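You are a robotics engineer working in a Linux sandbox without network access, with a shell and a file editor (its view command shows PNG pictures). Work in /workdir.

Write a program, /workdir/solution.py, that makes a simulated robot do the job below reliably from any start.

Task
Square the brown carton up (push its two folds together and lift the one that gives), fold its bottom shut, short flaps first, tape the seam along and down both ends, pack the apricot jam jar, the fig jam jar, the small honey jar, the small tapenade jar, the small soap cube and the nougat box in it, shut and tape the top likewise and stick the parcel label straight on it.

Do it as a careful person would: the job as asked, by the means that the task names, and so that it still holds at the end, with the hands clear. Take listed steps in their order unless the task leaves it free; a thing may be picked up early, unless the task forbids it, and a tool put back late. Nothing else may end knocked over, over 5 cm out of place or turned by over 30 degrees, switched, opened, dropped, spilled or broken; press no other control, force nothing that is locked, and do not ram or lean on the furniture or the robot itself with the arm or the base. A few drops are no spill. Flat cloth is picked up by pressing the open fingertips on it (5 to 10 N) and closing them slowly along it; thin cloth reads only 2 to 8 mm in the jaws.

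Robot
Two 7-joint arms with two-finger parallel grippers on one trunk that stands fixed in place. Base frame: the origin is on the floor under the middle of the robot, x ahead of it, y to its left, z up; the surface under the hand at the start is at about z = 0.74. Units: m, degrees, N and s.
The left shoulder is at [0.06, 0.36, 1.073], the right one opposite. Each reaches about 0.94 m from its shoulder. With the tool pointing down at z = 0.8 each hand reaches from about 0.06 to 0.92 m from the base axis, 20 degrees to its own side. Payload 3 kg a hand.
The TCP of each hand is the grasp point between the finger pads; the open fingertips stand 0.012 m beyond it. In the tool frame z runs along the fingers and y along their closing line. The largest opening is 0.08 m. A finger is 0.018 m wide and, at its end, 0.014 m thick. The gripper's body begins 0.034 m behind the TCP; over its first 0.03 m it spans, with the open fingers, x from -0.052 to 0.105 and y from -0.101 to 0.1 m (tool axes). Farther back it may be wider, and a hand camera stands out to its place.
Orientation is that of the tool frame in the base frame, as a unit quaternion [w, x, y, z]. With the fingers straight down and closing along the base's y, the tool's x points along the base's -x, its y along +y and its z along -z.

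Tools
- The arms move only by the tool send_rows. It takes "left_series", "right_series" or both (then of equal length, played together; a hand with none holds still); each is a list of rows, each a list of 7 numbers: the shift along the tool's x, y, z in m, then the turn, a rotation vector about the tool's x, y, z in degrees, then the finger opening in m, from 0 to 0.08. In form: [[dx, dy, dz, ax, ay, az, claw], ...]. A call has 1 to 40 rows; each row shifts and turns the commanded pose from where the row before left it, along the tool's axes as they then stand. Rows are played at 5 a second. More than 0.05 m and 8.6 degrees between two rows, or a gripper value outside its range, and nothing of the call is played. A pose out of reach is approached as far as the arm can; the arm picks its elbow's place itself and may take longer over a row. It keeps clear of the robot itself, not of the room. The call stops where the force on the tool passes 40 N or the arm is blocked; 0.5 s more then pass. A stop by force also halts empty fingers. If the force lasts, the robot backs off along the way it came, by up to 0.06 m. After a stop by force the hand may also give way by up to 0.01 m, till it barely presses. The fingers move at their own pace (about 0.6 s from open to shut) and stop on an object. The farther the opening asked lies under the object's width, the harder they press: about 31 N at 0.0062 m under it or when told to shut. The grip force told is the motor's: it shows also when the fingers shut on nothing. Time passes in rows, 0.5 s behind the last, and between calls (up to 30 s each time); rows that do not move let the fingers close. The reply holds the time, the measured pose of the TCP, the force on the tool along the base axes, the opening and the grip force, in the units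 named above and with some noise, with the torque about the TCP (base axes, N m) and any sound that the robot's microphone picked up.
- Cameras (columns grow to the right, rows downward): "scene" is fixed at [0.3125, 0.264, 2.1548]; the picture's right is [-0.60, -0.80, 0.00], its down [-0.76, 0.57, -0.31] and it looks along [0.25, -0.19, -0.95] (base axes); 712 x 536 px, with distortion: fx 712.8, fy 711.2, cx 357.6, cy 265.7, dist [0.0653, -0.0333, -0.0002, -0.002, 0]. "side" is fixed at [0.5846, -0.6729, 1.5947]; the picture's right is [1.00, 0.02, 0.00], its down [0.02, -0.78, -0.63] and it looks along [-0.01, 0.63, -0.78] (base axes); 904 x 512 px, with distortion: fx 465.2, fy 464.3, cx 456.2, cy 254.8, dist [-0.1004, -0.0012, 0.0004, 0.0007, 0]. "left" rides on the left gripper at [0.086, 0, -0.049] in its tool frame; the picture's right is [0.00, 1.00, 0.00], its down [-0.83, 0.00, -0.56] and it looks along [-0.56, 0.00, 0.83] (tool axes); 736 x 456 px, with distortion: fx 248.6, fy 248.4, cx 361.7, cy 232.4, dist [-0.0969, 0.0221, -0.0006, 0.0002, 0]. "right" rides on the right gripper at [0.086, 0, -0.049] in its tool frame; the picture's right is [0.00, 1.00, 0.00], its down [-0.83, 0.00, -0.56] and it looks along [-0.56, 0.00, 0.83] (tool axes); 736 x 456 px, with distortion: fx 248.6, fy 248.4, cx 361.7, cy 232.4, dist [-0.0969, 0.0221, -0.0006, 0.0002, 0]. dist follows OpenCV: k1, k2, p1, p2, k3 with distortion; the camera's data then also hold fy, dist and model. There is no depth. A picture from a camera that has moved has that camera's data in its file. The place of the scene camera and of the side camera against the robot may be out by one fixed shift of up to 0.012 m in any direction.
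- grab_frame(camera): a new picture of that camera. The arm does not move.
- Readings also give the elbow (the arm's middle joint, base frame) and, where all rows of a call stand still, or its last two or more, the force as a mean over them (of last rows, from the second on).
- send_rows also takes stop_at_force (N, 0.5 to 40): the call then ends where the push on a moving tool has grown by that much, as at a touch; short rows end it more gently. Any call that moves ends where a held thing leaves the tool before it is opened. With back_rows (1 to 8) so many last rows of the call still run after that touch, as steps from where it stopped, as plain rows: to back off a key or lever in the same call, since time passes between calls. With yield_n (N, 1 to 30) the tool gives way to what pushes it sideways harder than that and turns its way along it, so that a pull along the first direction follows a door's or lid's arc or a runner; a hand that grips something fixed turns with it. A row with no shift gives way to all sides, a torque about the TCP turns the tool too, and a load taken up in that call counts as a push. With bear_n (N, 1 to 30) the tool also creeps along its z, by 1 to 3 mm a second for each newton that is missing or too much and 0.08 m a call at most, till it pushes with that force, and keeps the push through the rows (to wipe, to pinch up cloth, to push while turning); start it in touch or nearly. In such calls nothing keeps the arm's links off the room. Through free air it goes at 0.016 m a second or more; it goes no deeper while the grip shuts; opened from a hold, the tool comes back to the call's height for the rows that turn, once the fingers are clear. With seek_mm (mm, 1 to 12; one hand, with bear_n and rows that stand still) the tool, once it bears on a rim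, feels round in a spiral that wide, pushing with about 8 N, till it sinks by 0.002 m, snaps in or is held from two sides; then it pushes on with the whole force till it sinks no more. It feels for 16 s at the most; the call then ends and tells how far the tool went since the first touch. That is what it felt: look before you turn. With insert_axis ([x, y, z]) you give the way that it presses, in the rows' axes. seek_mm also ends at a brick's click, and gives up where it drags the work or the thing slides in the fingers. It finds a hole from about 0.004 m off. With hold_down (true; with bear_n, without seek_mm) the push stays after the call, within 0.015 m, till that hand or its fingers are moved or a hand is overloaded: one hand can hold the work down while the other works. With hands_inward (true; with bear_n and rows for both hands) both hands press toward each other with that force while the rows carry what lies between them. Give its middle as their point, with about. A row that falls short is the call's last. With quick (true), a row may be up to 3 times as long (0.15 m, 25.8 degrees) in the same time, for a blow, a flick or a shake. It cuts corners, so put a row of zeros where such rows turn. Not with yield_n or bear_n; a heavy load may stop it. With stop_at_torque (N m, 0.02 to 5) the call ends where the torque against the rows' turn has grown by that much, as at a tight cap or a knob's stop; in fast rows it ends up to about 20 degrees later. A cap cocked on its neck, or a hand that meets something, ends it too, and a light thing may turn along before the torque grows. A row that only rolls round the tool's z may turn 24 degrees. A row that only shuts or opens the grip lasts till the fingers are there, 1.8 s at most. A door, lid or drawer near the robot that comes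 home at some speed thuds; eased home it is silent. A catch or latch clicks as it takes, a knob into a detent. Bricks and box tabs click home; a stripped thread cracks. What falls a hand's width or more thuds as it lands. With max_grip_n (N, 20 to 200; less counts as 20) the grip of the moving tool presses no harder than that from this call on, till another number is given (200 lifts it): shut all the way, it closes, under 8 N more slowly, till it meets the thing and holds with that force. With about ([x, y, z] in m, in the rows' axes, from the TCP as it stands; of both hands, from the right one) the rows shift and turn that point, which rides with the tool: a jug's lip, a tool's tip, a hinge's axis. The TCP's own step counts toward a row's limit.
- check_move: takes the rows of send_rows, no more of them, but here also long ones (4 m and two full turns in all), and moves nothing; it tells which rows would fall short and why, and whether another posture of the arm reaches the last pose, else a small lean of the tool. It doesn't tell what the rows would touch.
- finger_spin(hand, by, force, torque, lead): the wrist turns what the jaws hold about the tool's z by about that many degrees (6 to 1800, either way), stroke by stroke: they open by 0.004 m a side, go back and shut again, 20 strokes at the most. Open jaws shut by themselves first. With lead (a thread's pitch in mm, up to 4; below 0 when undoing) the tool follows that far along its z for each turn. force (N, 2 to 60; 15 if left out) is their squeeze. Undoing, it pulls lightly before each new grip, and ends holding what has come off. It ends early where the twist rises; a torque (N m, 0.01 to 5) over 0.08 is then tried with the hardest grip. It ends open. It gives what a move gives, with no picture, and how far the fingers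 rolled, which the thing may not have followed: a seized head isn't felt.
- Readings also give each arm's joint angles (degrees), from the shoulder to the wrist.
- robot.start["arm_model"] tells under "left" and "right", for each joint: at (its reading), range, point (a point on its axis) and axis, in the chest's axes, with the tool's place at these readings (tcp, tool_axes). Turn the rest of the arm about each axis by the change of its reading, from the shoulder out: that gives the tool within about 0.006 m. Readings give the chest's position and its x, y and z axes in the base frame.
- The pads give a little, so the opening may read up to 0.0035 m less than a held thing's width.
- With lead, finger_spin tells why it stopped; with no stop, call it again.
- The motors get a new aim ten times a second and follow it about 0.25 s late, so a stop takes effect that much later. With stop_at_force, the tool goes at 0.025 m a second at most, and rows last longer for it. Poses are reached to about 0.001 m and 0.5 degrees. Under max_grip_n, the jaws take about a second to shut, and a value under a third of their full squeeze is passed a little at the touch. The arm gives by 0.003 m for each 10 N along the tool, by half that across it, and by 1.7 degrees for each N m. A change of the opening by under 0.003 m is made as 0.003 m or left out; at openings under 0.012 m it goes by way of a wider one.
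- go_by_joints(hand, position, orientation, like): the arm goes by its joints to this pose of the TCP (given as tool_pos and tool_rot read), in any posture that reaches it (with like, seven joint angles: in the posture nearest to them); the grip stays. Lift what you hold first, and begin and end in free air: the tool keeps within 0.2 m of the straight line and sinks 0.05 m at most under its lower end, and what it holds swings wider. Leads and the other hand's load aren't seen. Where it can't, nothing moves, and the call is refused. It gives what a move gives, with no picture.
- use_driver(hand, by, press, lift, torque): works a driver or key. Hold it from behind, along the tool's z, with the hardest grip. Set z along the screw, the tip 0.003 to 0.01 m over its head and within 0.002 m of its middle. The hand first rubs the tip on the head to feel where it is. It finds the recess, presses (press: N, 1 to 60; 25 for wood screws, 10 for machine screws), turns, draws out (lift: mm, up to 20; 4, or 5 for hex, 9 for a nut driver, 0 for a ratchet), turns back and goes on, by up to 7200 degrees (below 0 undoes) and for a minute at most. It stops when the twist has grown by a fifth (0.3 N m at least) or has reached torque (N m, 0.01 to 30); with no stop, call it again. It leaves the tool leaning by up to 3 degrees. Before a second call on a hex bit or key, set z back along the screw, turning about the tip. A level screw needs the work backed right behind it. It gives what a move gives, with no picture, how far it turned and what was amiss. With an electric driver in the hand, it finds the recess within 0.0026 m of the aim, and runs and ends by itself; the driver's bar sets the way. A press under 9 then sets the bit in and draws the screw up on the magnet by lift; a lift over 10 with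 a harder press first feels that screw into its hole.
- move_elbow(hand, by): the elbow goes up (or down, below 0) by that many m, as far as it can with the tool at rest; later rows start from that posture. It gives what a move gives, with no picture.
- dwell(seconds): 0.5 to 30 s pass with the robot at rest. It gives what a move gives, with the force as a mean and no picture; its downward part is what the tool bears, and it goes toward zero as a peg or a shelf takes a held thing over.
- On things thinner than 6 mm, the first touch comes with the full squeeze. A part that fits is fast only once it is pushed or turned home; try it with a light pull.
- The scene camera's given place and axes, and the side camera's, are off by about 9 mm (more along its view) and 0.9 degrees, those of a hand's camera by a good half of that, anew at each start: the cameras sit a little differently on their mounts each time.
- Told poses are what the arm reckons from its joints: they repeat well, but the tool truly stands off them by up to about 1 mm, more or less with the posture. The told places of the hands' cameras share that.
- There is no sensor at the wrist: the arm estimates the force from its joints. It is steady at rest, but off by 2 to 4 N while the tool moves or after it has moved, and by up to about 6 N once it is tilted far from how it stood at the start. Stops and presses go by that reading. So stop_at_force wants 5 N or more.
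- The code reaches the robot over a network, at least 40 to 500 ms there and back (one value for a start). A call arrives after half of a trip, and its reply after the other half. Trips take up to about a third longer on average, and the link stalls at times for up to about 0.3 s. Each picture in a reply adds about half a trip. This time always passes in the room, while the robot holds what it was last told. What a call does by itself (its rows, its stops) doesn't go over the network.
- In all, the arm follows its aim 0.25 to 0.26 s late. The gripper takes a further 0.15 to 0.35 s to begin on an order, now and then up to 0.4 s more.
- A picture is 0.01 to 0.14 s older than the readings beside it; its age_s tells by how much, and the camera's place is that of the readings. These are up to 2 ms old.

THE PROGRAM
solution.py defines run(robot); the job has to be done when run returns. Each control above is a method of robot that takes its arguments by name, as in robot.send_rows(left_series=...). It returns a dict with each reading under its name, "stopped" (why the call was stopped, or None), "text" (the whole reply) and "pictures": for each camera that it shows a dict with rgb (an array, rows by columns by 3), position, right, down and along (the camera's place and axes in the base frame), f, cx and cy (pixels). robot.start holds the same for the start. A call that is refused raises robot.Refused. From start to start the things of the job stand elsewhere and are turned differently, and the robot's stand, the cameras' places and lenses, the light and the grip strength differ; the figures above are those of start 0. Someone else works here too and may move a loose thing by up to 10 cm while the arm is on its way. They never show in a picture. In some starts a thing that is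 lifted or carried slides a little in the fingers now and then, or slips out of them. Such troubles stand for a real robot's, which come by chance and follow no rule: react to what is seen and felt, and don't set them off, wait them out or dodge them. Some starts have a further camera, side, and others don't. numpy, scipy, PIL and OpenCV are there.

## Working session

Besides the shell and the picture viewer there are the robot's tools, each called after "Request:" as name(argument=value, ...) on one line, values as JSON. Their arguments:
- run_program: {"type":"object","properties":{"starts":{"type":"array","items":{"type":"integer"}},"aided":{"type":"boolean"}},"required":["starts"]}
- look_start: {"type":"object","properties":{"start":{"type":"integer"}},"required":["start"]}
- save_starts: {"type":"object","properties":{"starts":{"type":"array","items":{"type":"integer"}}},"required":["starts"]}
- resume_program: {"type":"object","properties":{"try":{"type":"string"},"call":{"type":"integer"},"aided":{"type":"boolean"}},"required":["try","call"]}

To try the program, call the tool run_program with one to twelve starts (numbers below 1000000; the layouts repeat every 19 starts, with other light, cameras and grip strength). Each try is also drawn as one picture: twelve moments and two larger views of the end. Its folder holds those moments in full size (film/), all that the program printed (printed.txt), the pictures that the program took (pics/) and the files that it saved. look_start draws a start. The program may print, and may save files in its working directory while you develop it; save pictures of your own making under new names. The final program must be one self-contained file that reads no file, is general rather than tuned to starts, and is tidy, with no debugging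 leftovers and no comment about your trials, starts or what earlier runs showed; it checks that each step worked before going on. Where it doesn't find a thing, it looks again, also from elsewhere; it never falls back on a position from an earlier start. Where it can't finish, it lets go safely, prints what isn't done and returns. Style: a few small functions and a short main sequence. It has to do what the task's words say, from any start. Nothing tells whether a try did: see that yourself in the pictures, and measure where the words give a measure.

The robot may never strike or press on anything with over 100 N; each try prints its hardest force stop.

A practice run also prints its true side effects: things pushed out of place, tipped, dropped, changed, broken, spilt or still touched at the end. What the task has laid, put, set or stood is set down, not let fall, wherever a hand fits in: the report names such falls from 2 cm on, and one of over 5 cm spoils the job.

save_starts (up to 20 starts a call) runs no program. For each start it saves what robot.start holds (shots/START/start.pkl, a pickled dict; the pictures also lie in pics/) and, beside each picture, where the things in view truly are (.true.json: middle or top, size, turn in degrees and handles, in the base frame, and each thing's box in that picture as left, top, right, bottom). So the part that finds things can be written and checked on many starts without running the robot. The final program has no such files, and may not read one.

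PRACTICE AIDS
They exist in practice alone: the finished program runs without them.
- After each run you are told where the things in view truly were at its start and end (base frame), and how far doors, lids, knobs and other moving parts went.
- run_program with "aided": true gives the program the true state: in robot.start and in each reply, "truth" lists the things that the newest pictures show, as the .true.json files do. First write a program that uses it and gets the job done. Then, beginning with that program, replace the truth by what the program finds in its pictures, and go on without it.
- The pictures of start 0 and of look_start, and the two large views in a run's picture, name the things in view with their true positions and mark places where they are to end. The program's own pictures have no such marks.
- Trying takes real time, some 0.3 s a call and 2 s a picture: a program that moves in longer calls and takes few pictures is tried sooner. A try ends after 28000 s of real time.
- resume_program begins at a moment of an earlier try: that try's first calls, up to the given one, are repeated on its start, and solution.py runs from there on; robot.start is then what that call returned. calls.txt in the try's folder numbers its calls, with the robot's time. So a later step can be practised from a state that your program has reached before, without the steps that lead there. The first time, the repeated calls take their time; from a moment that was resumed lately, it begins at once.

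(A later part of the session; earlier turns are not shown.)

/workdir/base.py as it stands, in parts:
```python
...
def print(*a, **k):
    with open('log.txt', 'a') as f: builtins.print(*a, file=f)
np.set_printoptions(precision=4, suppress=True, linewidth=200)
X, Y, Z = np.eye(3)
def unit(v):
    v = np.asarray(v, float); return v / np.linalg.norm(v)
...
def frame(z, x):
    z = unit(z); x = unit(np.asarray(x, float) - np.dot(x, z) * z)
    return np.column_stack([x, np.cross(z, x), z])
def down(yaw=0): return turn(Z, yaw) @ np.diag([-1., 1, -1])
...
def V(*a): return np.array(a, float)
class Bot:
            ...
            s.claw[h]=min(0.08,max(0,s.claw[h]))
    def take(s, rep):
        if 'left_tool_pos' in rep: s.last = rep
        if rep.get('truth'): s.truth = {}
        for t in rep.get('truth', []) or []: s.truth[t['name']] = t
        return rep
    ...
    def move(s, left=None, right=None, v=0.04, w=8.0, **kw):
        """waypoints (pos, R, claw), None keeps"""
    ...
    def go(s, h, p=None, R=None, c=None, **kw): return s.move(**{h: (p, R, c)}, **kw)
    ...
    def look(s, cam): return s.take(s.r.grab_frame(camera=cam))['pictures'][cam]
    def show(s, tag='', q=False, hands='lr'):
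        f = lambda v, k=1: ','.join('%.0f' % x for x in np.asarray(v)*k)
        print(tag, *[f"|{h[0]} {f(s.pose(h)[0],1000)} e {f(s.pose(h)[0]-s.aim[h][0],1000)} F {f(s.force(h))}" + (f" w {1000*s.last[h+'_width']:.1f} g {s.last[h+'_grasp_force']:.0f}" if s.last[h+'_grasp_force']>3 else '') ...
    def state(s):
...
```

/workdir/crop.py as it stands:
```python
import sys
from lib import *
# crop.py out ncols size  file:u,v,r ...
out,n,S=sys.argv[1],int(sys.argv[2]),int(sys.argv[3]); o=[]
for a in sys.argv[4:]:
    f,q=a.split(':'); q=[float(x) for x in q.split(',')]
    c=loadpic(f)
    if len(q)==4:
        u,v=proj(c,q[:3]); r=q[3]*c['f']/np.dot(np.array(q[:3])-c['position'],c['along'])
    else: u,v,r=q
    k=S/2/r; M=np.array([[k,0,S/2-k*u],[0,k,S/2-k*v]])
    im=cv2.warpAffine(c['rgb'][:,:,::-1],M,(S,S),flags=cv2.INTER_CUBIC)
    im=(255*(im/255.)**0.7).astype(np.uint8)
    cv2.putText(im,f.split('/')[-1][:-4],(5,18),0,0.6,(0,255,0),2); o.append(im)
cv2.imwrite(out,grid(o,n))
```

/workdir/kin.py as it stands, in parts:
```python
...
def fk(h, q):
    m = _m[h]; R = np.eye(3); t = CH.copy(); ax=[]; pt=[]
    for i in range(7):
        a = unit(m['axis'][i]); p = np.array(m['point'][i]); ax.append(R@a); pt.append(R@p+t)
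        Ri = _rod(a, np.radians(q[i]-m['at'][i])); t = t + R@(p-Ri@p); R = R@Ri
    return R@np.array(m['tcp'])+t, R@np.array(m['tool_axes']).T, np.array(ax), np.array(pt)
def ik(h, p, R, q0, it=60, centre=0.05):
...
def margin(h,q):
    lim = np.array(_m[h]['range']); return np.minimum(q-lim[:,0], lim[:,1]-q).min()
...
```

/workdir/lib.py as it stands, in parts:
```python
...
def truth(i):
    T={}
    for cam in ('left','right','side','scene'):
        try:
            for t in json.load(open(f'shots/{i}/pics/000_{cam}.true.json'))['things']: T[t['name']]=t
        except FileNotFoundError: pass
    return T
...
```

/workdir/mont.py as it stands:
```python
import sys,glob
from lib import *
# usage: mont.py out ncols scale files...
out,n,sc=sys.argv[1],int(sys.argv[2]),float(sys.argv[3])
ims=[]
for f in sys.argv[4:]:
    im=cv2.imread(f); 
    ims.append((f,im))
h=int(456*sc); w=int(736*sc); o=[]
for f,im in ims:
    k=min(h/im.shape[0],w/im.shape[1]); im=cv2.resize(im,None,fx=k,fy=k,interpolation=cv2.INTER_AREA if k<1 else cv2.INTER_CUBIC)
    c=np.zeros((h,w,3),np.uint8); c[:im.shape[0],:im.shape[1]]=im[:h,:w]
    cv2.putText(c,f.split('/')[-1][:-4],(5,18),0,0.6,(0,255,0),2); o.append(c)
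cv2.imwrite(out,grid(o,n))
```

View /workdir/v/a.png

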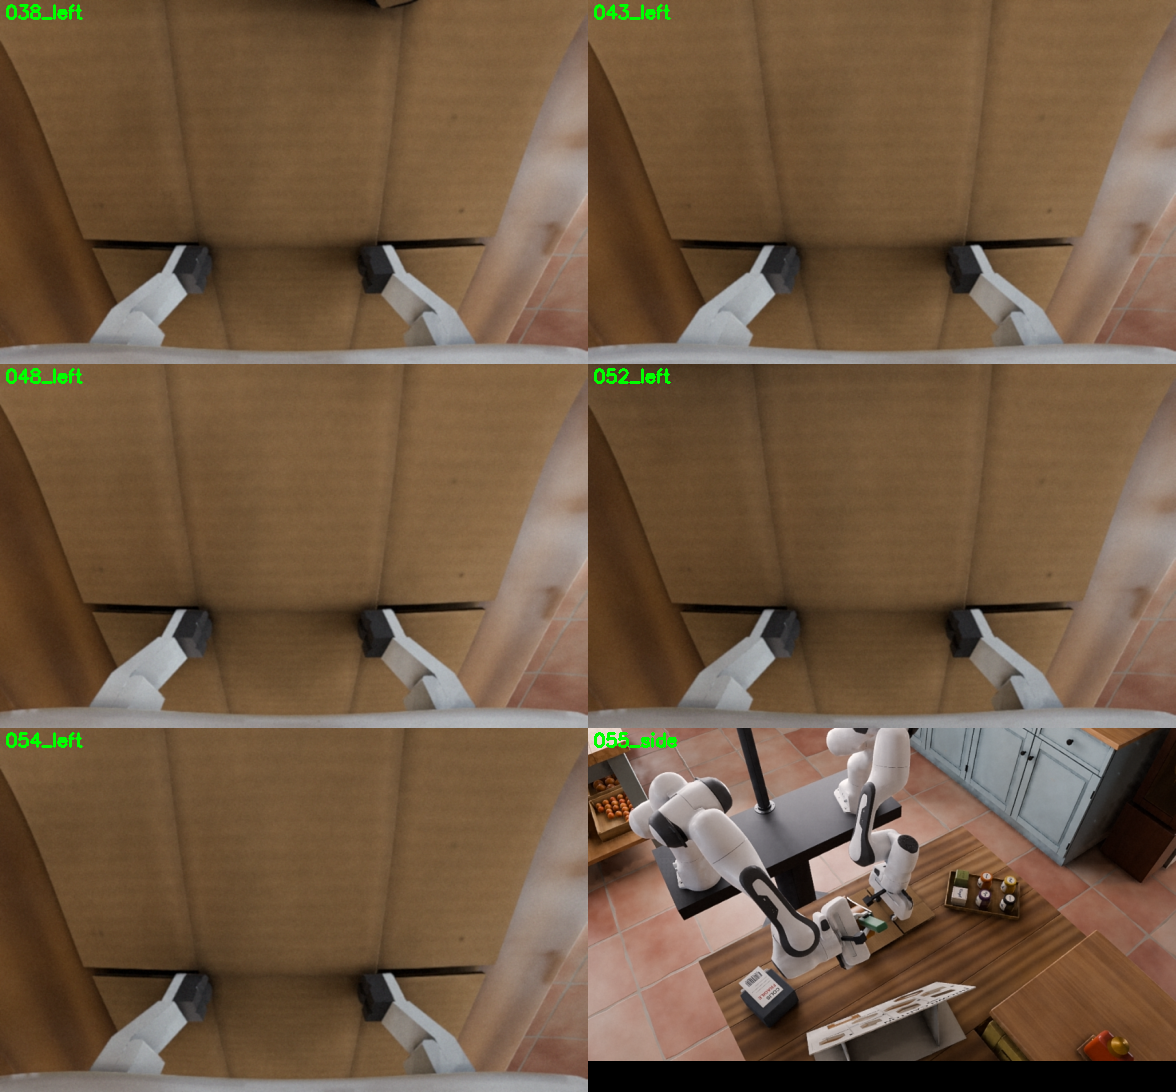

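```bash
cd /workdir; R=$(ls -d runs/* | tail -1); ls $R/film; python - <<'EOF'
import cv2,glob
R=sorted(glob.glob('runs/*'))[-1]
im=cv2.imread(R+'/film.png'); print(im.shape)
h=im.shape[0]; cv2.imwrite('v/a.png', im[int(h*0.55):])
EOF
```

```text
00_20s.png
01_27s.png
02_27s.png
03_32s.png
04_38s.png
05_44s.png
06_44s.png
07_50s.png
08_56s.png
09_62s.png
10_62s.png
11_65s.png
(1000, 1280, 3)
```

View /workdir/v/a.png

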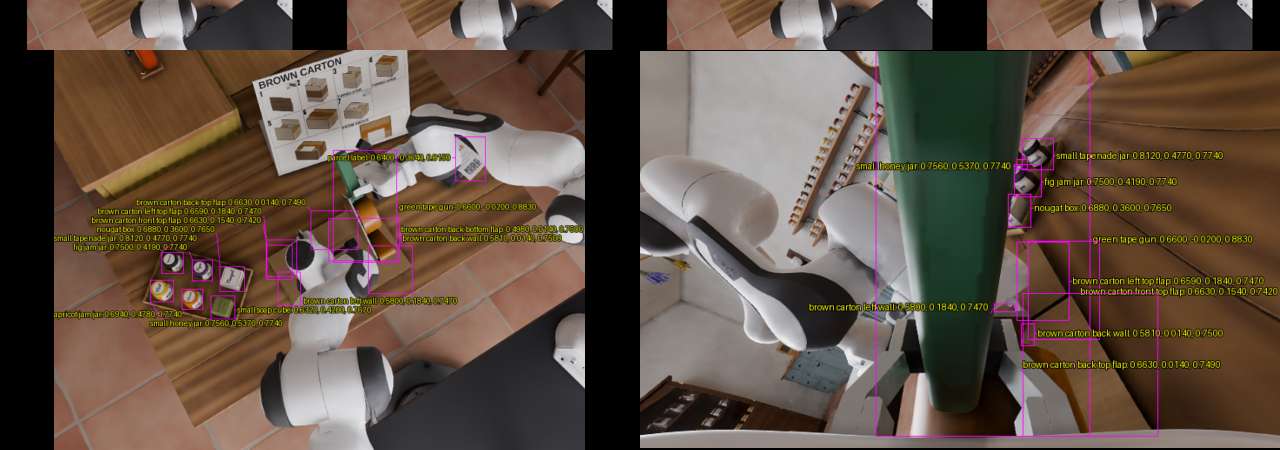

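```bash
cd /workdir; cat > t.py <<'EOF'
from kin import *
import builtins, kin
kin.print=print=builtins.print
def track(h, poses, q, n=12):
    p0,R0,_,_=fk(h,q)
    for p,R in poses:
        rv=Rot.from_matrix(R0.T@R).as_rotvec(); worst=999; err=0
        for i in range(1,n+1):
            q,e=ik(h,p0+(p-p0)*i/n,R0@Rot.from_rotvec(rv*i/n).as_matrix(),q,20); worst=min(worst,margin(h,q)); err=max(err,e)
        print(h,p,q.round(),'margin %.0f err %.3f'%(worst,err),'elbow',fk(h,q)[3][3].round(2)); p0,R0=p,R
    return q
Q={'right':np.array([15,1,1,126,0,53,17.]),'left':np.array([-12,-9,1,138,0,51,-11.])}
if __name__=='__main__':
  for h in ('left','right'):
    for sx in (1,-1):
      for y in (0.1,-0.05):
        print(h,sx,y)
        track(h,[(V(.5,y,1.05),frame(-Z,sx*Y)),(V(.44,y,.88),frame(X,sx*Y)),(V(.49,y,.88),frame(X,sx*Y)),(V(.6,y,1.0),frame(-Z,sx*Y)),(V(.6,y,1.0),frame(-Z,-X))],Q[h])
EOF
python t.py
```

```text
left 1 0.1
left [0.5  0.1  1.05] [ 14.  -5.  16. 128.   2.  57. -61.] margin 34 err 0.000 elbow [0.1  0.33 1.39]
left [0.44 0.1  0.88] [  18.   24.   34.  156. -132.   97.   78.] margin 18 err 0.000 elbow [0.23 0.26 1.33]
left [0.49 0.1  0.88] [  37.   22.   10.  150. -133.   87.   81.] margin 19 err 0.000 elbow [0.21 0.23 1.33]
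left [0.6 0.1 1. ] [  9.  13.  18. 113.  -5.  55. -61.] margin 25 err 0.000 elbow [0.2  0.31 1.36]
left [0.6 0.1 1. ] [ 19.  13.   7. 113.  -2.  55.  27.] margin 61 err 0.000 elbow [0.2  0.3  1.36]
left 1 -0.05
left [ 0.5  -0.05  1.05] [ 19.  11.  25. 109.  -5.  61. -43.] margin 34 err 0.000 elbow [0.18 0.28 1.37]
left [ 0.44 -0.05  0.88] [  51.   31.   14.  133. -117.   89.   72.] margin 39 err 0.000 elbow [0.19 0.17 1.3 ]
left [ 0.49 -0.05  0.88] [  58.   32.    2.  129. -119.   81.   72.] margin 41 err 0.000 elbow [0.18 0.16 1.3 ]
left [ 0.6  -0.05  1.  ] [ 20.  28.  21.  92. -11.  62. -46.] margin 45 err 0.000 elbow [0.25 0.26 1.32]
left [ 0.6  -0.05  1.  ] [34. 26.  4. 93. -2. 61. 38.] margin 71 err 0.000 elbow [0.23 0.24 1.32]
left -1 0.1
left [0.5  0.1  1.05] [-44. -16.  71. 127.  18.  60. 107.] margin 12 err 0.000 elbow [0.07 0.26 1.38]
left [0.44 0.1  0.88] [-33. -99. 129. 135. 139.  -9.  83.] margin 0 err 0.081 elbow [-0.16  0.14  0.97]
left [0.49 0.1  0.88] [-40. -99. 122. 129. 153.  -5.  67.] margin 0 err 0.119 elbow [-0.13  0.11  0.98]
left [0.6 0.1 1. ] [-86. -57.  92. 108.  59.  79.  80.] margin 0 err 0.062 elbow [0.12 0.09 1.24]
left [0.6 0.1 1. ] [-86. -48.  98. 109.  51.  72.  -6.] margin 42 err 0.000 elbow [0.13 0.11 1.28]
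left -1 -0.05
left [ 0.5  -0.05  1.05] [ 49.  10.  -6. 109.   1.  61. 119.] margin 0 err 0.069 elbow [0.16 0.26 1.37]
left [ 0.44 -0.05  0.88] [155.  99. -61. 135.  73.   9. 119.] margin 0 err 0.179 elbow [-0.19  0.17  0.98]
left [ 0.49 -0.05  0.88] [142.  99. -65. 128.  75.   4. 119.] margin 0 err 0.174 elbow [-0.13  0.11  0.99]
left [ 0.6  -0.05  1.  ] [ 90.  58. -78.  89.  57.  81.  98.] margin 0 err 0.063 elbow [0.14 0.08 1.23]
left [ 0.6  -0.05  1.  ] [ 72.  33. -43.  92.  24.  65.  23.] margin 28 err 0.000 elbow [0.18 0.16 1.3 ]
right 1 0.1
right [0.5  0.1  1.05] [ 96.  28. -59.  99.  26.  68. 119.] margin 0 err 0.011 elbow [ 0.11 -0.17  1.33]
right [0.44 0.1  0.88] [151.  99. -68. 128.  68.  13. 119.] margin 0 err 0.181 elbow [-0.17 -0.14  0.99]
right [0.49 0.1  0.88] [139.  99. -72. 122.  69.   9. 119.] margin 0 err 0.177 elbow [-0.12 -0.1   1.  ]
right [0.6 0.1 1. ] [ 87.  61. -76.  79.  59.  83. 103.] margin 0 err 0.093 elbow [ 0.15 -0.08  1.21]
right [0.6 0.1 1. ] [ 70.  39. -40.  82.  26.  68.  27.] margin 23 err 0.000 elbow [ 0.19 -0.15  1.28]
right 1 -0.05
right [ 0.5  -0.05  1.05] [ 18.  -0.  17. 122.   0.  58. 119.] margin 0 err 0.032 elbow [ 0.13 -0.31  1.39]
right [ 0.44 -0.05  0.88] [-41. -99. 127. 130. 123. -17.  92.] margin 0 err 0.053 elbow [-0.13 -0.11  0.98]
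right [ 0.49 -0.05  0.88] [-45. -99. 121. 124. 131. -11.  85.] margin 0 err 0.082 elbow [-0.11 -0.09  0.98]
right [ 0.6  -0.05  1.  ] [-86. -60.  93. 103.  61.  81.  85.] margin 0 err 0.045 elbow [ 0.12 -0.08  1.23]
right [ 0.6  -0.05  1.  ] [-87. -52.  99. 103.  53.  75.  -2.] margin 39 err 0.000 elbow [ 0.13 -0.1   1.26]
right -1 0.1
right [0.5  0.1  1.05] [ 28.  17.  20. 100.  -6.  64. -40.] margin 49 err 0.000 elbow [ 0.19 -0.26  1.35]
right [0.44 0.1  0.88] [  63.   34.    6.  125. -112.   85.   69.] margin 48 err 0.000 elbow [ 0.17 -0.14  1.29]
right [0.49 0.1  0.88] [  65.   36.   -3.  120. -115.   78.   69.] margin 49 err 0.000 elbow [ 0.17 -0.13  1.28]
right [0.6 0.1 1. ] [ 25.  34.  21.  83. -12.  66. -43.] margin 51 err 0.000 elbow [ 0.27 -0.23  1.29]
right [0.6 0.1 1. ] [39. 32.  2. 83. -1. 65. 41.] margin 65 err 0.000 elbow [ 0.24 -0.21  1.3 ]
right -1 -0.05
right [ 0.5  -0.05  1.05] [ 22.  -0.  13. 122.   0.  58. -55.] margin 48 err 0.000 elbow [ 0.13 -0.31  1.39]
right [ 0.44 -0.05  0.88] [  33.   25.   25.  149. -125.   94.   77.] margin 24 err 0.000 elbow [ 0.21 -0.22  1.33]
right [ 0.49 -0.05  0.88] [  44.   25.    9.  143. -128.   86.   78.] margin 26 err 0.000 elbow [ 0.2  -0.21  1.32]
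right [ 0.6  -0.05  1.  ] [ 11.  18.  20. 107.  -7.  57. -55.] margin 31 err 0.000 elbow [ 0.22 -0.3   1.35]
right [ 0.6  -0.05  1.  ] [ 23.  17.   7. 107.  -2.  56.  31.] margin 67 err 0.000 elbow [ 0.21 -0.28  1.35]
```

```bash
cd /workdir; cat > e.py <<'EOF'
def run(robot):
    b = Bot(robot)
    b.look('scene')
    for k,t in b.truth.items():
        if 'carton' in k: print(k[6:], t.get('centre',t.get('top')), t.get('pivot',''), t.get('now',''))
    Rh = frame(X,-Y); g = V(0.4865,0.09,0.8815)
    b.go('right', V(0.45,0.0,1.03), frame(-Z,-Y), 0.04)
    b.go('right', g+V(-0.06,0,0.06), Rh); b.go('right', g+V(-0.06,0,0)); b.look('right'); b.show('pre',1)
    b.go('right', g, v=0.02); b.go('right', c=0.0); b.move(right=[(),()]); b.look('scene'); b.show('pinch')
    b.go('right', V(0.5,0.05,1.01), v=0.02); b.look('scene'); b.show('up')
    b.go('right', V(0.65,0.05,1.01), frame(-Z,-Y)); b.look('scene'); b.show('turned')
    b.go('right', V(0.58,-0.02,0.97), frame(-Z,-X)); b.look('scene'); b.show('yawed')
    b.go('right', V(0.58,-0.02,0.949), v=0.004); b.show('down')
    b.go('right', c=0.04); b.move(right=[(),()]); b.go('right', V(0.58,-0.02,1.03)); b.look('right'); b.go('right', V(0.45,0.05,1.10)); b.look('right'); b.look('side'); b.show('free')
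    for k,t in b.truth.items():
        if 'carton' in k: print(k[6:], t.get('centre',t.get('top')), t.get('pivot',''), t.get('now',''))
EOF
cat base.py e.py > solution.py
```

```text
(no output)
```

Request:
resume_program(try="011_start13", call=37, aided=true)

```text
start 13: the program ran to its end; ended at 76 s after 23 calls; force stops 1, the hardest at 43 N; side effects: none; picture: runs/015_start13/film.png
truly, at the start (base frame, m): brown carton middle [0.579, 0.154, 0.741], turned -90.0 degrees; apricot jam jar middle [0.694, 0.478, 0.774], turned -47.0 degrees; brown carton inside top [0.537, 0.154, 0.813], turned -90.0 degrees; fig jam jar middle [0.75, 0.419, 0.774], turned -47.0 degrees; small honey jar middle [0.756, 0.537, 0.774], turned -47.0 degrees; small tapenade jar middle [0.812, 0.477, 0.774], turned -47.0 degrees; small soap cube middle [0.632, 0.42, 0.767], turned -47.0 degrees; nougat box middle [0.688, 0.36, 0.765], turned -47.0 degrees; parcel label middle [0.64, -0.364, 0.815], turned -76.0 degrees; brown carton back top flap middle [0.663, 0.015, 0.75], turned to 0.0 degrees (shut 90.0, open 0.0); brown carton back wall middle [0.58, 0.014, 0.75], turned to 178.0 degrees (shut 90.0, open 0.0); goods tray middle [0.722, 0.449, 0.748], turned -47.0 degrees; green tape gun middle [0.619, -0.202, 0.769], turned -2.0 degrees; brown carton back bottom flap middle [0.497, 0.013, 0.75], turned to 0.0 degrees (shut 90.0, open 0.0); brown carton front top flap middle [0.662, 0.155, 0.741], turned to 0.0 degrees (shut 90.0, open 0.0); brown carton left bottom flap middle [0.499, 0.183, 0.747], turned to 0.0 degrees (shut 90.0, open 0.0)
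truly, at the end (base frame, m): brown carton middle [0.592, 0.123, 0.858], turned -180.0 degrees; apricot jam jar middle [0.694, 0.478, 0.774], turned -47.0 degrees; brown carton inside top [0.592, 0.051, 0.9], turned -180.0 degrees; fig jam jar middle [0.75, 0.419, 0.774], turned -47.0 degrees; small honey jar middle [0.756, 0.537, 0.774], turned -47.0 degrees; small tapenade jar middle [0.812, 0.477, 0.774], turned -47.0 degrees; small soap cube middle [0.632, 0.42, 0.767], turned -47.0 degrees; nougat box middle [0.688, 0.36, 0.765], turned -47.0 degrees; parcel label middle [0.64, -0.364, 0.815], turned -76.0 degrees; brown carton right bottom flap middle [0.484, 0.052, 0.937], turned to -0.0 degrees (shut 90.0, open 0.0); brown carton back bottom flap middle [0.578, -0.02, 0.941], turned to -0.2 degrees (shut 90.0, open 0.0); brown carton front bottom flap middle [0.592, 0.123, 0.941], turned to 0.1 degrees (shut 90.0, open 0.0); brown carton right wall middle [0.484, 0.051, 0.858], turned to 84.0 degrees (shut 90.0, open 0.0); goods tray middle [0.722, 0.449, 0.748], turned -47.0 degrees; brown carton back wall middle [0.578, -0.02, 0.858], turned to 96.0 degrees (shut 90.0, open 0.0); brown carton left bottom flap middle [0.687, 0.052, 0.937], turned to -0.0 degrees (shut 90.0, open 0.0)
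truly, parts that move: brown carton back top flap turns from 90 (shut) to 0 (open) degrees: 0 at the start, 0 to 0 on the way, 0 at the end; brown carton back wall turns from 90 (shut) to 0 (open) degrees: 178 at the start, 45 to 178 on the way, 96 at the end; brown carton back bottom flap turns from 90 (shut) to 0 (open) degrees: 0 at the start, -2.4 to 1.4 on the way, -0.2 at the end; brown carton front top flap turns from 90 (shut) to 0 (open) degrees: 0 at the start, 0 to 0.2 on the way, 0.2 at the end; brown carton left bottom flap turns from 90 (shut) to 0 (open) degrees: 0 at the start, 0 to 0 on the way, -0 at the end; brown carton left wall turns from 90 (shut) to 0 (open) degrees: 2 at the start, 2 to 135.1 on the way, 84 at the end; brown carton left top flap turns from 90 (shut) to 0 (open) degrees: 0 at the start, 0 to 0 on the way, -0 at the end; brown carton front bottom flap turns from 90 (shut) to 0 (open) degrees: 0.1 at the start, 0.1 to 0.1 on the way, 0.1 at the end
```

```bash
cd /workdir; ./L; P=$(ls -d runs/* | tail -1)/pics; python mont.py v/a.png 2 0.8 $(ls $P/*right.png | tail -3) $(ls $P/*side.png | tail -1); tail -1 $P/../calls.txt
```

```text
runs/015_start13 07:59:31
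carton [.579, .09, .741] 
carton inside [.537, .091, .813] 
carton right bottom flap [.497, -.01, .813] [.533, -.011, .813] -.0
carton back wall [.579, .089, .885] [.577, -.011, .883] 90.6
carton back top flap [.662, .087, .885] [.626, .088, .885] .0
carton back bottom flap [.496, .091, .885] [.531, .09, .885] .0
carton left wall [.581, .191, .813] [.581, .189, .883] 89.4
pre |l 579,404,976 e -0,0,0 F -1,1,-2 q -46,5,37,129,15,50,-108 |r 427,90,881 e 0,0,-0 F 1,2,1 q 50,34,19,128,-116,92,68 | th 89 [.579, .09, .741] -91.0 0
pinch |l 579,404,976 e -0,0,0 F -1,0,-1 |r 486,90,884 e 0,0,2 F 2,2,7 w 2.7 g 45 | th 90 BB:1 [.579, .09, .741] -91.0 0
up |l 579,404,976 e 0,0,0 F -1,0,-1 |r 501,49,1010 e 1,-1,0 F 1,2,1 w 2.4 g 45 | th 89 BB:1 [.589, .052, .865] -91.0 1
turned |l 579,404,976 e -0,0,0 F -1,1,-1 |r 649,49,1011 e -1,-1,1 F -0,2,-0 w 2.4 g 45 | th 86 BB:-2 [.51, .059, .91] -90.0 87
yawed |l 579,404,976 e 0,0,-0 F -0,0,-0 |r 580,-21,970 e -0,-1,0 F -1,2,-2 w 2.4 g 45 | th 84 BB:-2 [.593, .119, .871] -180.0 88
down |l 579,404,976 e -0,0,0 F -0,0,-0 |r 580,-20,952 e -0,0,3 F -3,-0,4 w 2.4 g 45 | th 84 [.593, .123, .859] -180.0 90
free |l 579,404,976 e 0,0,0 F 0,0,-0 |r 450,49,1101 e 0,-1,1 F -0,-0,3 | th 84 [.592, .123, .858] -180.0 90
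carton [.592, .123, .858] 
carton inside [.592, .051, .9] 
carton right bottom flap [.484, .052, .937] [.484, .052, .902] -.0
carton back bottom flap [.578, -.02, .941] [.578, -.02, .905] -.2
carton front bottom flap [.592, .123, .941] [.592, .123, .905] .1
carton right wall [.484, .051, .858] [.492, .121, .858] 84.0
carton back wall [.578, -.02, .858] [.478, -.018, .858] 96.0
carton left bottom flap [.687, .052, .937] [.687, .052, .902] -.0
60 75.5 s grab_frame
```

View /workdir/v/a.png

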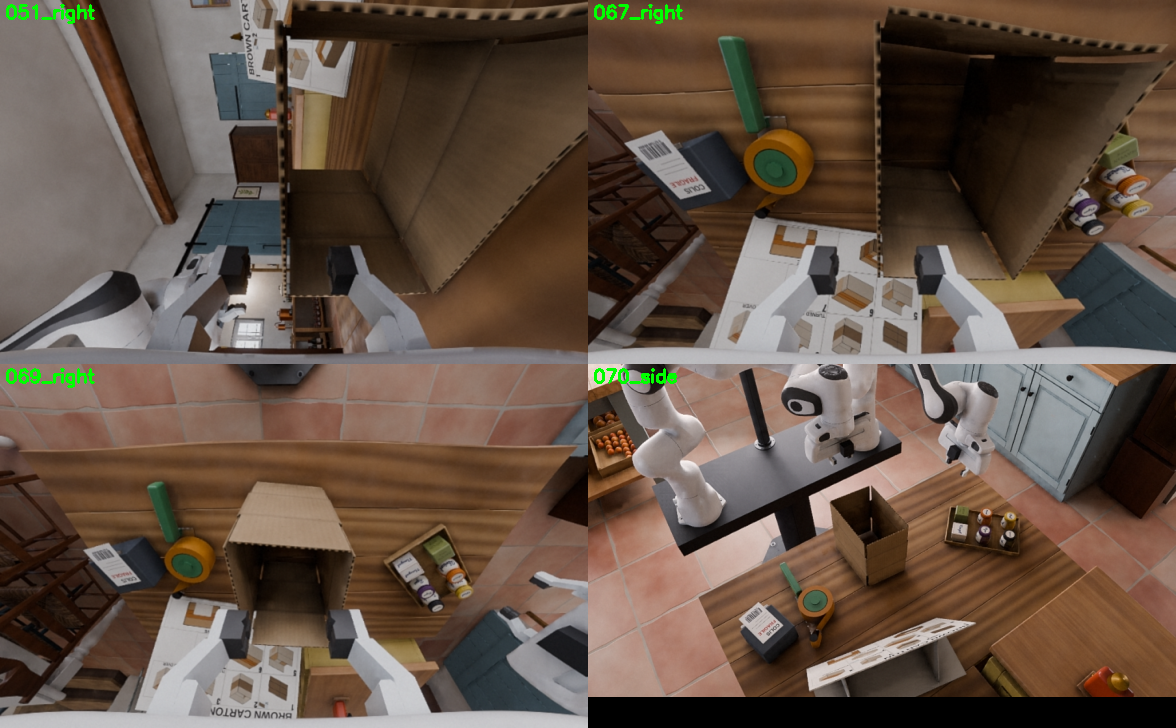

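```bash
cd /workdir; cat >> base.py <<'EOF'
def tip_on(point, m, R, claw=0.0, gap=0.0):
    """TCP so that the leading fingertip edge lies at point on a plane with normal m"""
    my = R[:,1]@m; mx = R[:,0]@m
    off = V(-0.009*np.clip(mx*8,-1,1), -(claw/2+0.014)*np.clip(my*8,-1,1), 0.012)
    return point + gap*m - R@off
def flap_pt(h, n, a, r):
    t = np.radians(a); d = -n*np.sin(t) + Z*np.cos(t); m = n*np.cos(t) + Z*np.sin(t)
    return h + r*d + 0.0015*m, m
EOF
cat > e.py <<'EOF'
def run(robot):
    b = Bot(robot)
    Rl = frame(-Z,-X)
    b.move(left=(V(0.64,0.123,1.05),Rl,0.04), right=(V(0.42,0.0,1.08),frame(-Z,-Y),0.0))
    b.go('left', V(0.64,0.123,0.958), v=0.02); b.go('left', c=0.0); b.move(left=[(),()])
    h = V(0.484,0.051,0.902); n = -X
    R = frame(V(np.cos(.5),0,-np.sin(.5)), -Y)
    def P(a, r=0.035, gap=0): return (tip_on(*flap_pt(h,n,a,r), R, gap=gap), R)
    b.go('right', *P(0,0.05,0.04)); b.go('right', *P(0,0.05,0.005)); b.look('side'); b.show('pre',1)
    def sweep(angles, show=True):
        for a in angles:
            b.move(right=[P(a, 0.05-0.015*min(1,max(0,(a-30)/50))),()], v=0.005)
            if show: b.show(a,hands='r')
    sweep((10,20,30,45,60)); sweep((45,30,15,0)); sweep((30,60,75,90)); b.look('side'); sweep((75,60,45,30,15))
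    sweep((45,75,90,100,110)); b.look('side'); sweep((90,75,60,45,30))
    b.take(robot.dwell(seconds=10)); b.show()
EOF
cat base.py e.py > solution.py
```

```text
(no output)
```

Request:
resume_program(try="015_start13", call=60, aided=true)

```text
start 13: the program ran to its end; ended at 139 s after 38 calls; force stops 0; side effects: pc carton right bottom is still touched; pc carton front bottom is still touched; picture: runs/016_start13/film.png
truly, at the start (base frame, m): brown carton middle [0.579, 0.154, 0.741], turned -90.0 degrees; apricot jam jar middle [0.694, 0.478, 0.774], turned -47.0 degrees; brown carton inside top [0.537, 0.154, 0.813], turned -90.0 degrees; fig jam jar middle [0.75, 0.419, 0.774], turned -47.0 degrees; small honey jar middle [0.756, 0.537, 0.774], turned -47.0 degrees; small tapenade jar middle [0.812, 0.477, 0.774], turned -47.0 degrees; small soap cube middle [0.632, 0.42, 0.767], turned -47.0 degrees; nougat box middle [0.688, 0.36, 0.765], turned -47.0 degrees; parcel label middle [0.64, -0.364, 0.815], turned -76.0 degrees; brown carton back top flap middle [0.663, 0.015, 0.75], turned to 0.0 degrees (shut 90.0, open 0.0); brown carton back wall middle [0.58, 0.014, 0.75], turned to 178.0 degrees (shut 90.0, open 0.0); goods tray middle [0.722, 0.449, 0.748], turned -47.0 degrees; green tape gun middle [0.619, -0.202, 0.769], turned -2.0 degrees; brown carton back bottom flap middle [0.497, 0.013, 0.75], turned to 0.0 degrees (shut 90.0, open 0.0); brown carton front top flap middle [0.662, 0.155, 0.741], turned to 0.0 degrees (shut 90.0, open 0.0); brown carton left bottom flap middle [0.499, 0.183, 0.747], turned to 0.0 degrees (shut 90.0, open 0.0)
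truly, at the end (base frame, m): brown carton middle [0.592, 0.123, 0.858], turned 180.0 degrees; apricot jam jar middle [0.694, 0.478, 0.774], turned -47.0 degrees; brown carton inside top [0.592, 0.052, 0.901], turned 180.0 degrees; fig jam jar middle [0.75, 0.419, 0.774], turned -47.0 degrees; small honey jar middle [0.756, 0.537, 0.774], turned -47.0 degrees; small tapenade jar middle [0.812, 0.477, 0.774], turned -47.0 degrees; small soap cube middle [0.632, 0.42, 0.767], turned -47.0 degrees; nougat box middle [0.688, 0.36, 0.765], turned -47.0 degrees; parcel label middle [0.64, -0.364, 0.815], turned -76.0 degrees; brown carton right bottom flap middle [0.517, 0.057, 0.939], turned to 2.6 degrees (shut 90.0, open 0.0); brown carton front bottom flap middle [0.592, 0.124, 0.941], turned to 0.8 degrees (shut 90.0, open 0.0); brown carton right wall middle [0.515, 0.055, 0.859], turned to 110.3 degrees (shut 90.0, open 0.0); brown carton left bottom flap middle [0.718, 0.057, 0.938], turned to -0.0 degrees (shut 90.0, open 0.0); brown carton back bottom flap middle [0.641, -0.01, 0.943], turned to -0.2 degrees (shut 90.0, open 0.0); brown carton left wall middle [0.718, 0.056, 0.859], turned to 110.3 degrees (shut 90.0, open 0.0); brown carton back wall middle [0.641, -0.011, 0.86], turned to 69.7 degrees (shut 90.0, open 0.0)
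truly, parts that move: brown carton back top flap turns from 90 (shut) to 0 (open) degrees: 0 at the start, 0 to 0 on the way, 0 at the end; brown carton back wall turns from 90 (shut) to 0 (open) degrees: 178 at the start, 56.6 to 178 on the way, 69.7 at the end; brown carton back bottom flap turns from 90 (shut) to 0 (open) degrees: 0 at the start, -2.4 to 1.4 on the way, -0.2 at the end; brown carton front top flap turns from 90 (shut) to 0 (open) degrees: 0 at the start, 0 to 0.4 on the way, 0.4 at the end; brown carton left bottom flap turns from 90 (shut) to 0 (open) degrees: 0 at the start, 0 to 0 on the way, -0 at the end; brown carton right wall turns from 90 (shut) to 0 (open) degrees: 89.4 at the start, 83.7 to 124.1 on the way, 110.3 at the end; brown carton right top flap turns from 90 (shut) to 0 (open) degrees: -0 at the start, -0 to -0 on the way, -0 at the end; brown carton right bottom flap turns from 90 (shut) to 0 (open) degrees: -0 at the start, -0 to 12.7 on the way, 2.6 at the end
```

```bash
cd /workdir; ./L; P=$(ls -d runs/* | tail -1)/pics; python crop.py v/a.png 3 400 $(for f in $(ls $P/*side.png | tail -3); do echo $f:0.54,0.05,0.93,0.2; done); tail -1 $P/../calls.txt
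```

```text
runs/016_start13 08:05:01
pre |l 640,123,958 e -1,-0,0 F 1,-0,-2 w 2.7 g 45 q -11,25,37,108,-18,53,34 |r 460,52,946 e 0,1,0 F 1,1,0 w .0 g 35 q 24,13,32,133,-103,52,48 | th 84 [.592, .123, .858] -180.0 90
10 |r 474,52,945 e -0,1,-0 F 0,2,-0 w .0 g 35 | th 89 RB:3 [.592, .123, .858] -180.0 90
20 |r 482,52,943 e -0,1,0 F -1,1,3 w .0 g 35 | th 95 RB:5 [.592, .123, .858] -180.0 90
30 |r 498,52,954 e -1,1,-0 F -1,2,1 w .0 g 35 | th 109 RB:5 [.592, .123, .858] -180.0 90
45 |r 510,52,954 e -1,2,1 F -3,3,3 w .0 g 35 | th 116 RB:7 [.593, .122, .858] -179.0 90
60 |r 514,52,943 e -1,1,1 F -2,2,5 w .0 g 35 | th 121 FB:-1 RB:6 [.593, .122, .858] -179.0 90
45 |r 511,52,954 e -0,1,1 F 1,0,0 w .0 g 35 | th 120 RB:4 [.592, .123, .858] -180.0 90
30 |r 499,51,954 e 0,0,-0 F -0,1,1 w .0 g 35 | th 110 RB:3 [.592, .123, .858] 180.0 90
15 |r 478,52,944 e -0,1,0 F 1,3,1 w .0 g 35 | th 94 RB:2 [.592, .123, .858] -180.0 90
0 |r 465,51,946 e 0,0,0 F 1,1,0 w .0 g 34 | th 92 RB:2 [.592, .123, .858] -180.0 90
30 |r 499,52,954 e 0,1,0 F -2,2,-0 w .0 g 35 | th 108 RB:6 [.592, .123, .858] -179.0 90
60 |r 512,53,947 e -3,2,5 F -8,2,12 w .0 g 35 | th 112 FB:-2 RB:12 [.594, .121, .858] -180.0 90
75 |r 513,53,936 e -2,2,5 F -7,-1,14 w .0 g 35 | th 115 FB:-3 RB:13 [.594, .122, .858] -180.0 90
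90 |r 512,52,923 e -3,1,2 F -7,0,8 w .0 g 34 | th 116 FB:-4 RB:13 [.594, .122, .859] 180.0 90
75 |r 515,52,931 e 0,1,-0 F -0,2,0 w .0 g 34 | th 124 RB:3 [.592, .123, .858] -180.0 90
60 |r 515,52,942 e 0,1,0 F -2,1,-1 w .0 g 35 | th 123 RB:3 [.592, .123, .858] -180.0 89
45 |r 512,52,953 e 0,1,0 F -2,2,-0 w .0 g 34 | th 120 RB:3 [.592, .123, .858] 180.0 89
30 |r 499,52,954 e 0,1,-0 F -0,2,0 w .0 g 35 | th 111 RB:3 [.592, .123, .858] 180.0 89
15 |r 478,52,944 e 0,1,0 F -0,2,1 w .0 g 35 | th 95 RB:2 [.592, .123, .858] 180.0 90
45 |r 511,52,954 e 0,1,0 F -2,1,-0 w .0 g 35 | th 118 RB:6 [.592, .123, .858] -179.0 90
75 |r 515,52,932 e -0,1,1 F -2,2,1 w .0 g 35 | th 122 RB:5 [.592, .123, .858] -180.0 90
90 |r 514,52,921 e -1,1,-0 F -1,2,3 w .0 g 35 | th 124 RB:4 [.592, .123, .858] -180.0 90
100 |r 515,52,916 e -0,1,0 F 0,1,1 w .0 g 35 | th 124 RB:3 [.592, .123, .858] -180.0 90
110 |r 514,52,910 e 1,1,1 F -1,2,1 w .0 g 35 | th 124 RB:2 [.592, .124, .858] -180.0 90
90 |r 515,51,922 e -1,0,1 F -1,0,-0 w .0 g 35 | th 124 FB:1 RB:2 [.592, .122, .858] -180.0 89
75 |r 515,51,931 e -0,0,0 F -1,1,-0 w .0 g 35 | th 124 FB:1 RB:2 [.592, .122, .858] -180.0 89
60 |r 515,52,942 e -0,1,-0 F -2,3,0 w .0 g 34 | th 123 FB:1 RB:2 [.592, .123, .858] 180.0 89
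45 |r 511,52,954 e -0,1,0 F -0,3,0 w .0 g 34 | th 120 FB:1 RB:3 [.592, .123, .858] 180.0 89
30 |r 498,51,954 e -1,0,0 F -0,4,-1 w .0 g 34 | th 110 FB:1 RB:2 [.592, .123, .858] 180.0 89
 |l 640,123,958 e -0,-0,0 F 0,2,0 w 2.7 g 45 |r 498,51,954 e -0,0,0 F -0,4,-1 w .0 g 35 | th 110 FB:1 RB:3 [.592, .123, .858] 180.0 89
98 138.7 s dwell
```

View /workdir/v/a.png

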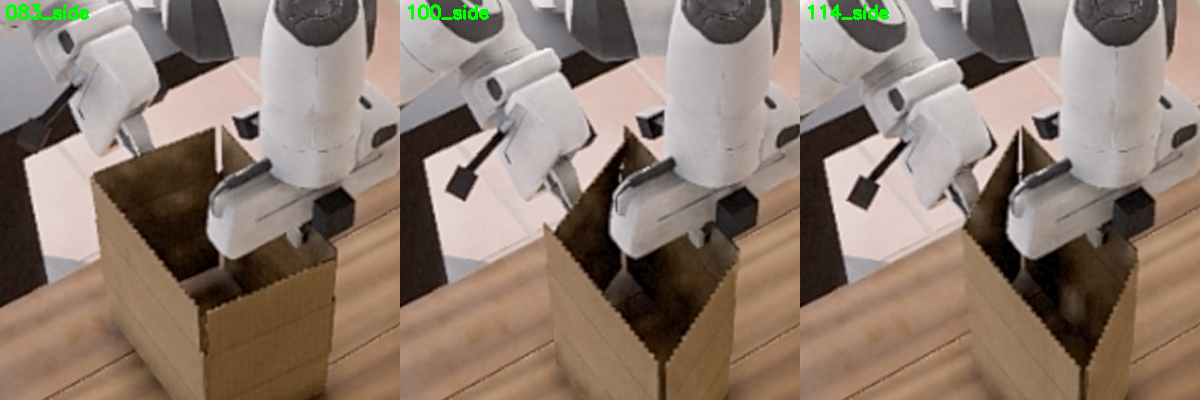

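```bash
cd /workdir; python - <<'EOF'
s=open('base.py').read()
s=s[:s.index('def tip_on')]+'''def tip_on(point, m, R, claw=0.0, gap=0.0, edge=V(-0.009,0,0.012)):
    """TCP so that the fingertips just touch the plane (point, m), the given edge over point"""
    tips = np.array([[x, y*(claw/2+0.014), 0.012] for x in (-0.009,0.009) for y in (-1,1)])
    return point + (gap - ((tips-edge)@R.T@m).min())*m - R@edge
def flap_pt(h, n, a, r):
    t = np.radians(a); d = -n*np.sin(t) + Z*np.cos(t); m = n*np.cos(t) + Z*np.sin(t)
    return h + r*d + 0.0015*m, m
def dump(b):
    for k,t in b.truth.items():
        if 'carton' in k: print(k[13:], t.get('centre',t.get('top')), t.get('pivot',''), t.get('now',''))
'''
s=s.replace("    def take(s, rep):\n","    def take(s, rep):\n        s.n = getattr(s,'n',CALL0-1) + 1\n").replace("print(tag, *[f\"|{h[0]}","print(f'#{s.n}', tag, *[f\"|{h[0]}").replace("X, Y, Z = np.eye(3)","X, Y, Z = np.eye(3)\nCALL0 = 0")
open('base.py','w').write(s)
EOF
sed -n 48,56p runs/015*/calls.txt
cat > e.py <<'EOF'
CALL0=52
def run(robot):
    b = Bot(robot); b.claw['right']=0.0; b.show()
    b.go('right', V(0.66,0.05,0.97), frame(-Z,-Y))
    b.go('right', V(0.66,0.05,0.951), v=0.004)
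    b.go('right', c=0.04); b.move(right=[(),()]); b.go('right', V(0.66,0.05,1.03))
    be=np.radians(15)
    N={'left':Y,'right':-Y}
    RR={h: frame(-N[h]*np.cos(be)-Z*np.sin(be), Z) for h in N}
    b.move(left=(V(0.58,0.25,1.02),down(0),0.06), right=(V(0.58,-0.15,1.05),down(0),0.06))
    b.move(**{h:(V(0.59,0.05,0.96)+0.17*N[h],RR[h]) for h in N}); b.look('scene'); b.show('pre',1); dump(b)
    H={'left':V(*b.truth['brown carton left bottom flap']['pivot']), 'right':V(*b.truth['brown carton right bottom flap']['pivot'])}
    def P(h,a,gap=0):
        r=0.05-0.012*min(1,max(0,(a-30)/50))
        return (tip_on(*flap_pt(H[h],N[h],a,r), RR[h], 0.06, gap), RR[h])
    b.move(**{h:P(h,0,0.015) for h in N}); b.show('near')
    def sweep(angles, show=True):
        for a in angles:
            b.move(**{h:[P(h,a),()] for h in N}, v=0.005)
            if show: b.show(a)
    sweep((5,15,30,45,60,75,90)); b.look('side'); sweep((80,70,60,50,40,25))
    sweep((60,90,100,110)); b.look('side'); sweep((90,75,60,45,30))
    b.take(robot.dwell(seconds=10)); b.show()
EOF
cat base.py e.py > solution.py
```

```text
48 61.3 s grab_frame
49 64.4 s send_rows
50 64.5 s grab_frame
51 67.6 s send_rows
52 67.7 s grab_frame
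53 69.5 s send_rows
54 71.2 s send_rows
55 72.2 s send_rows
56 73.4 s send_rows
```

```bash
cd /workdir; sed -i 's/CALL0=52/CALL0=50/' e.py; cat base.py e.py > solution.py
```

```text
(no output)
```

Request:
resume_program(try="015_start13", call=50, aided=true)

```text
start 13: the program ran to its end; ended at 121 s after 34 calls; force stops 0; side effects: none; picture: runs/017_start13/film.png
truly, at the start (base frame, m): brown carton middle [0.579, 0.154, 0.741], turned -90.0 degrees; apricot jam jar middle [0.694, 0.478, 0.774], turned -47.0 degrees; brown carton inside top [0.537, 0.154, 0.813], turned -90.0 degrees; fig jam jar middle [0.75, 0.419, 0.774], turned -47.0 degrees; small honey jar middle [0.756, 0.537, 0.774], turned -47.0 degrees; small tapenade jar middle [0.812, 0.477, 0.774], turned -47.0 degrees; small soap cube middle [0.632, 0.42, 0.767], turned -47.0 degrees; nougat box middle [0.688, 0.36, 0.765], turned -47.0 degrees; parcel label middle [0.64, -0.364, 0.815], turned -76.0 degrees; brown carton back top flap middle [0.663, 0.015, 0.75], turned to 0.0 degrees (shut 90.0, open 0.0); brown carton back wall middle [0.58, 0.014, 0.75], turned to 178.0 degrees (shut 90.0, open 0.0); goods tray middle [0.722, 0.449, 0.748], turned -47.0 degrees; green tape gun middle [0.619, -0.202, 0.769], turned -2.0 degrees; brown carton back bottom flap middle [0.497, 0.013, 0.75], turned to 0.0 degrees (shut 90.0, open 0.0); brown carton front top flap middle [0.662, 0.155, 0.741], turned to 0.0 degrees (shut 90.0, open 0.0); brown carton left bottom flap middle [0.499, 0.183, 0.747], turned to 0.0 degrees (shut 90.0, open 0.0)
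truly, at the end (base frame, m): brown carton middle [0.517, 0.052, 0.858], turned -90.0 degrees; apricot jam jar middle [0.694, 0.478, 0.774], turned -47.0 degrees; brown carton inside top [0.588, 0.052, 0.9], turned -90.0 degrees; fig jam jar middle [0.75, 0.419, 0.774], turned -47.0 degrees; small honey jar middle [0.756, 0.537, 0.774], turned -47.0 degrees; small tapenade jar middle [0.812, 0.477, 0.774], turned -47.0 degrees; small soap cube middle [0.632, 0.42, 0.767], turned -47.0 degrees; nougat box middle [0.688, 0.36, 0.765], turned -47.0 degrees; parcel label middle [0.64, -0.364, 0.815], turned -76.0 degrees; brown carton left bottom flap middle [0.589, 0.124, 0.922], turned to 54.9 degrees (shut 90.0, open 0.0); brown carton right bottom flap middle [0.588, -0.021, 0.923], turned to 54.5 degrees (shut 90.0, open 0.0); brown carton left wall middle [0.589, 0.153, 0.858], turned to 89.8 degrees (shut 90.0, open 0.0); brown carton right wall middle [0.588, -0.05, 0.858], turned to 89.8 degrees (shut 90.0, open 0.0); brown carton front bottom flap middle [0.517, 0.052, 0.941], turned to 0.1 degrees (shut 90.0, open 0.0); brown carton back bottom flap middle [0.66, 0.051, 0.941], turned to -0.4 degrees (shut 90.0, open 0.0); brown carton back wall middle [0.66, 0.051, 0.858], turned to 90.2 degrees (shut 90.0, open 0.0)
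truly, parts that move: brown carton back top flap turns from 90 (shut) to 0 (open) degrees: 0 at the start, 0 to 0 on the way, 0 at the end; brown carton back wall turns from 90 (shut) to 0 (open) degrees: 178 at the start, 89.8 to 178 on the way, 90.2 at the end; brown carton back bottom flap turns from 90 (shut) to 0 (open) degrees: 0 at the start, -2.4 to 1.4 on the way, -0.4 at the end; brown carton front top flap turns from 90 (shut) to 0 (open) degrees: 0 at the start, 0 to 0 on the way, 0 at the end; brown carton left bottom flap turns from 90 (shut) to 0 (open) degrees: 0 at the start, 0 to 102.7 on the way, 54.9 at the end; brown carton right wall turns from 90 (shut) to 0 (open) degrees: 89.4 at the start, 85.5 to 90.2 on the way, 89.8 at the end; brown carton right top flap turns from 90 (shut) to 0 (open) degrees: -0 at the start, -0 to -0 on the way, -0 at the end; brown carton right bottom flap turns from 90 (shut) to 0 (open) degrees: -0 at the start, -0 to 102.6 on the way, 54.5 at the end
```

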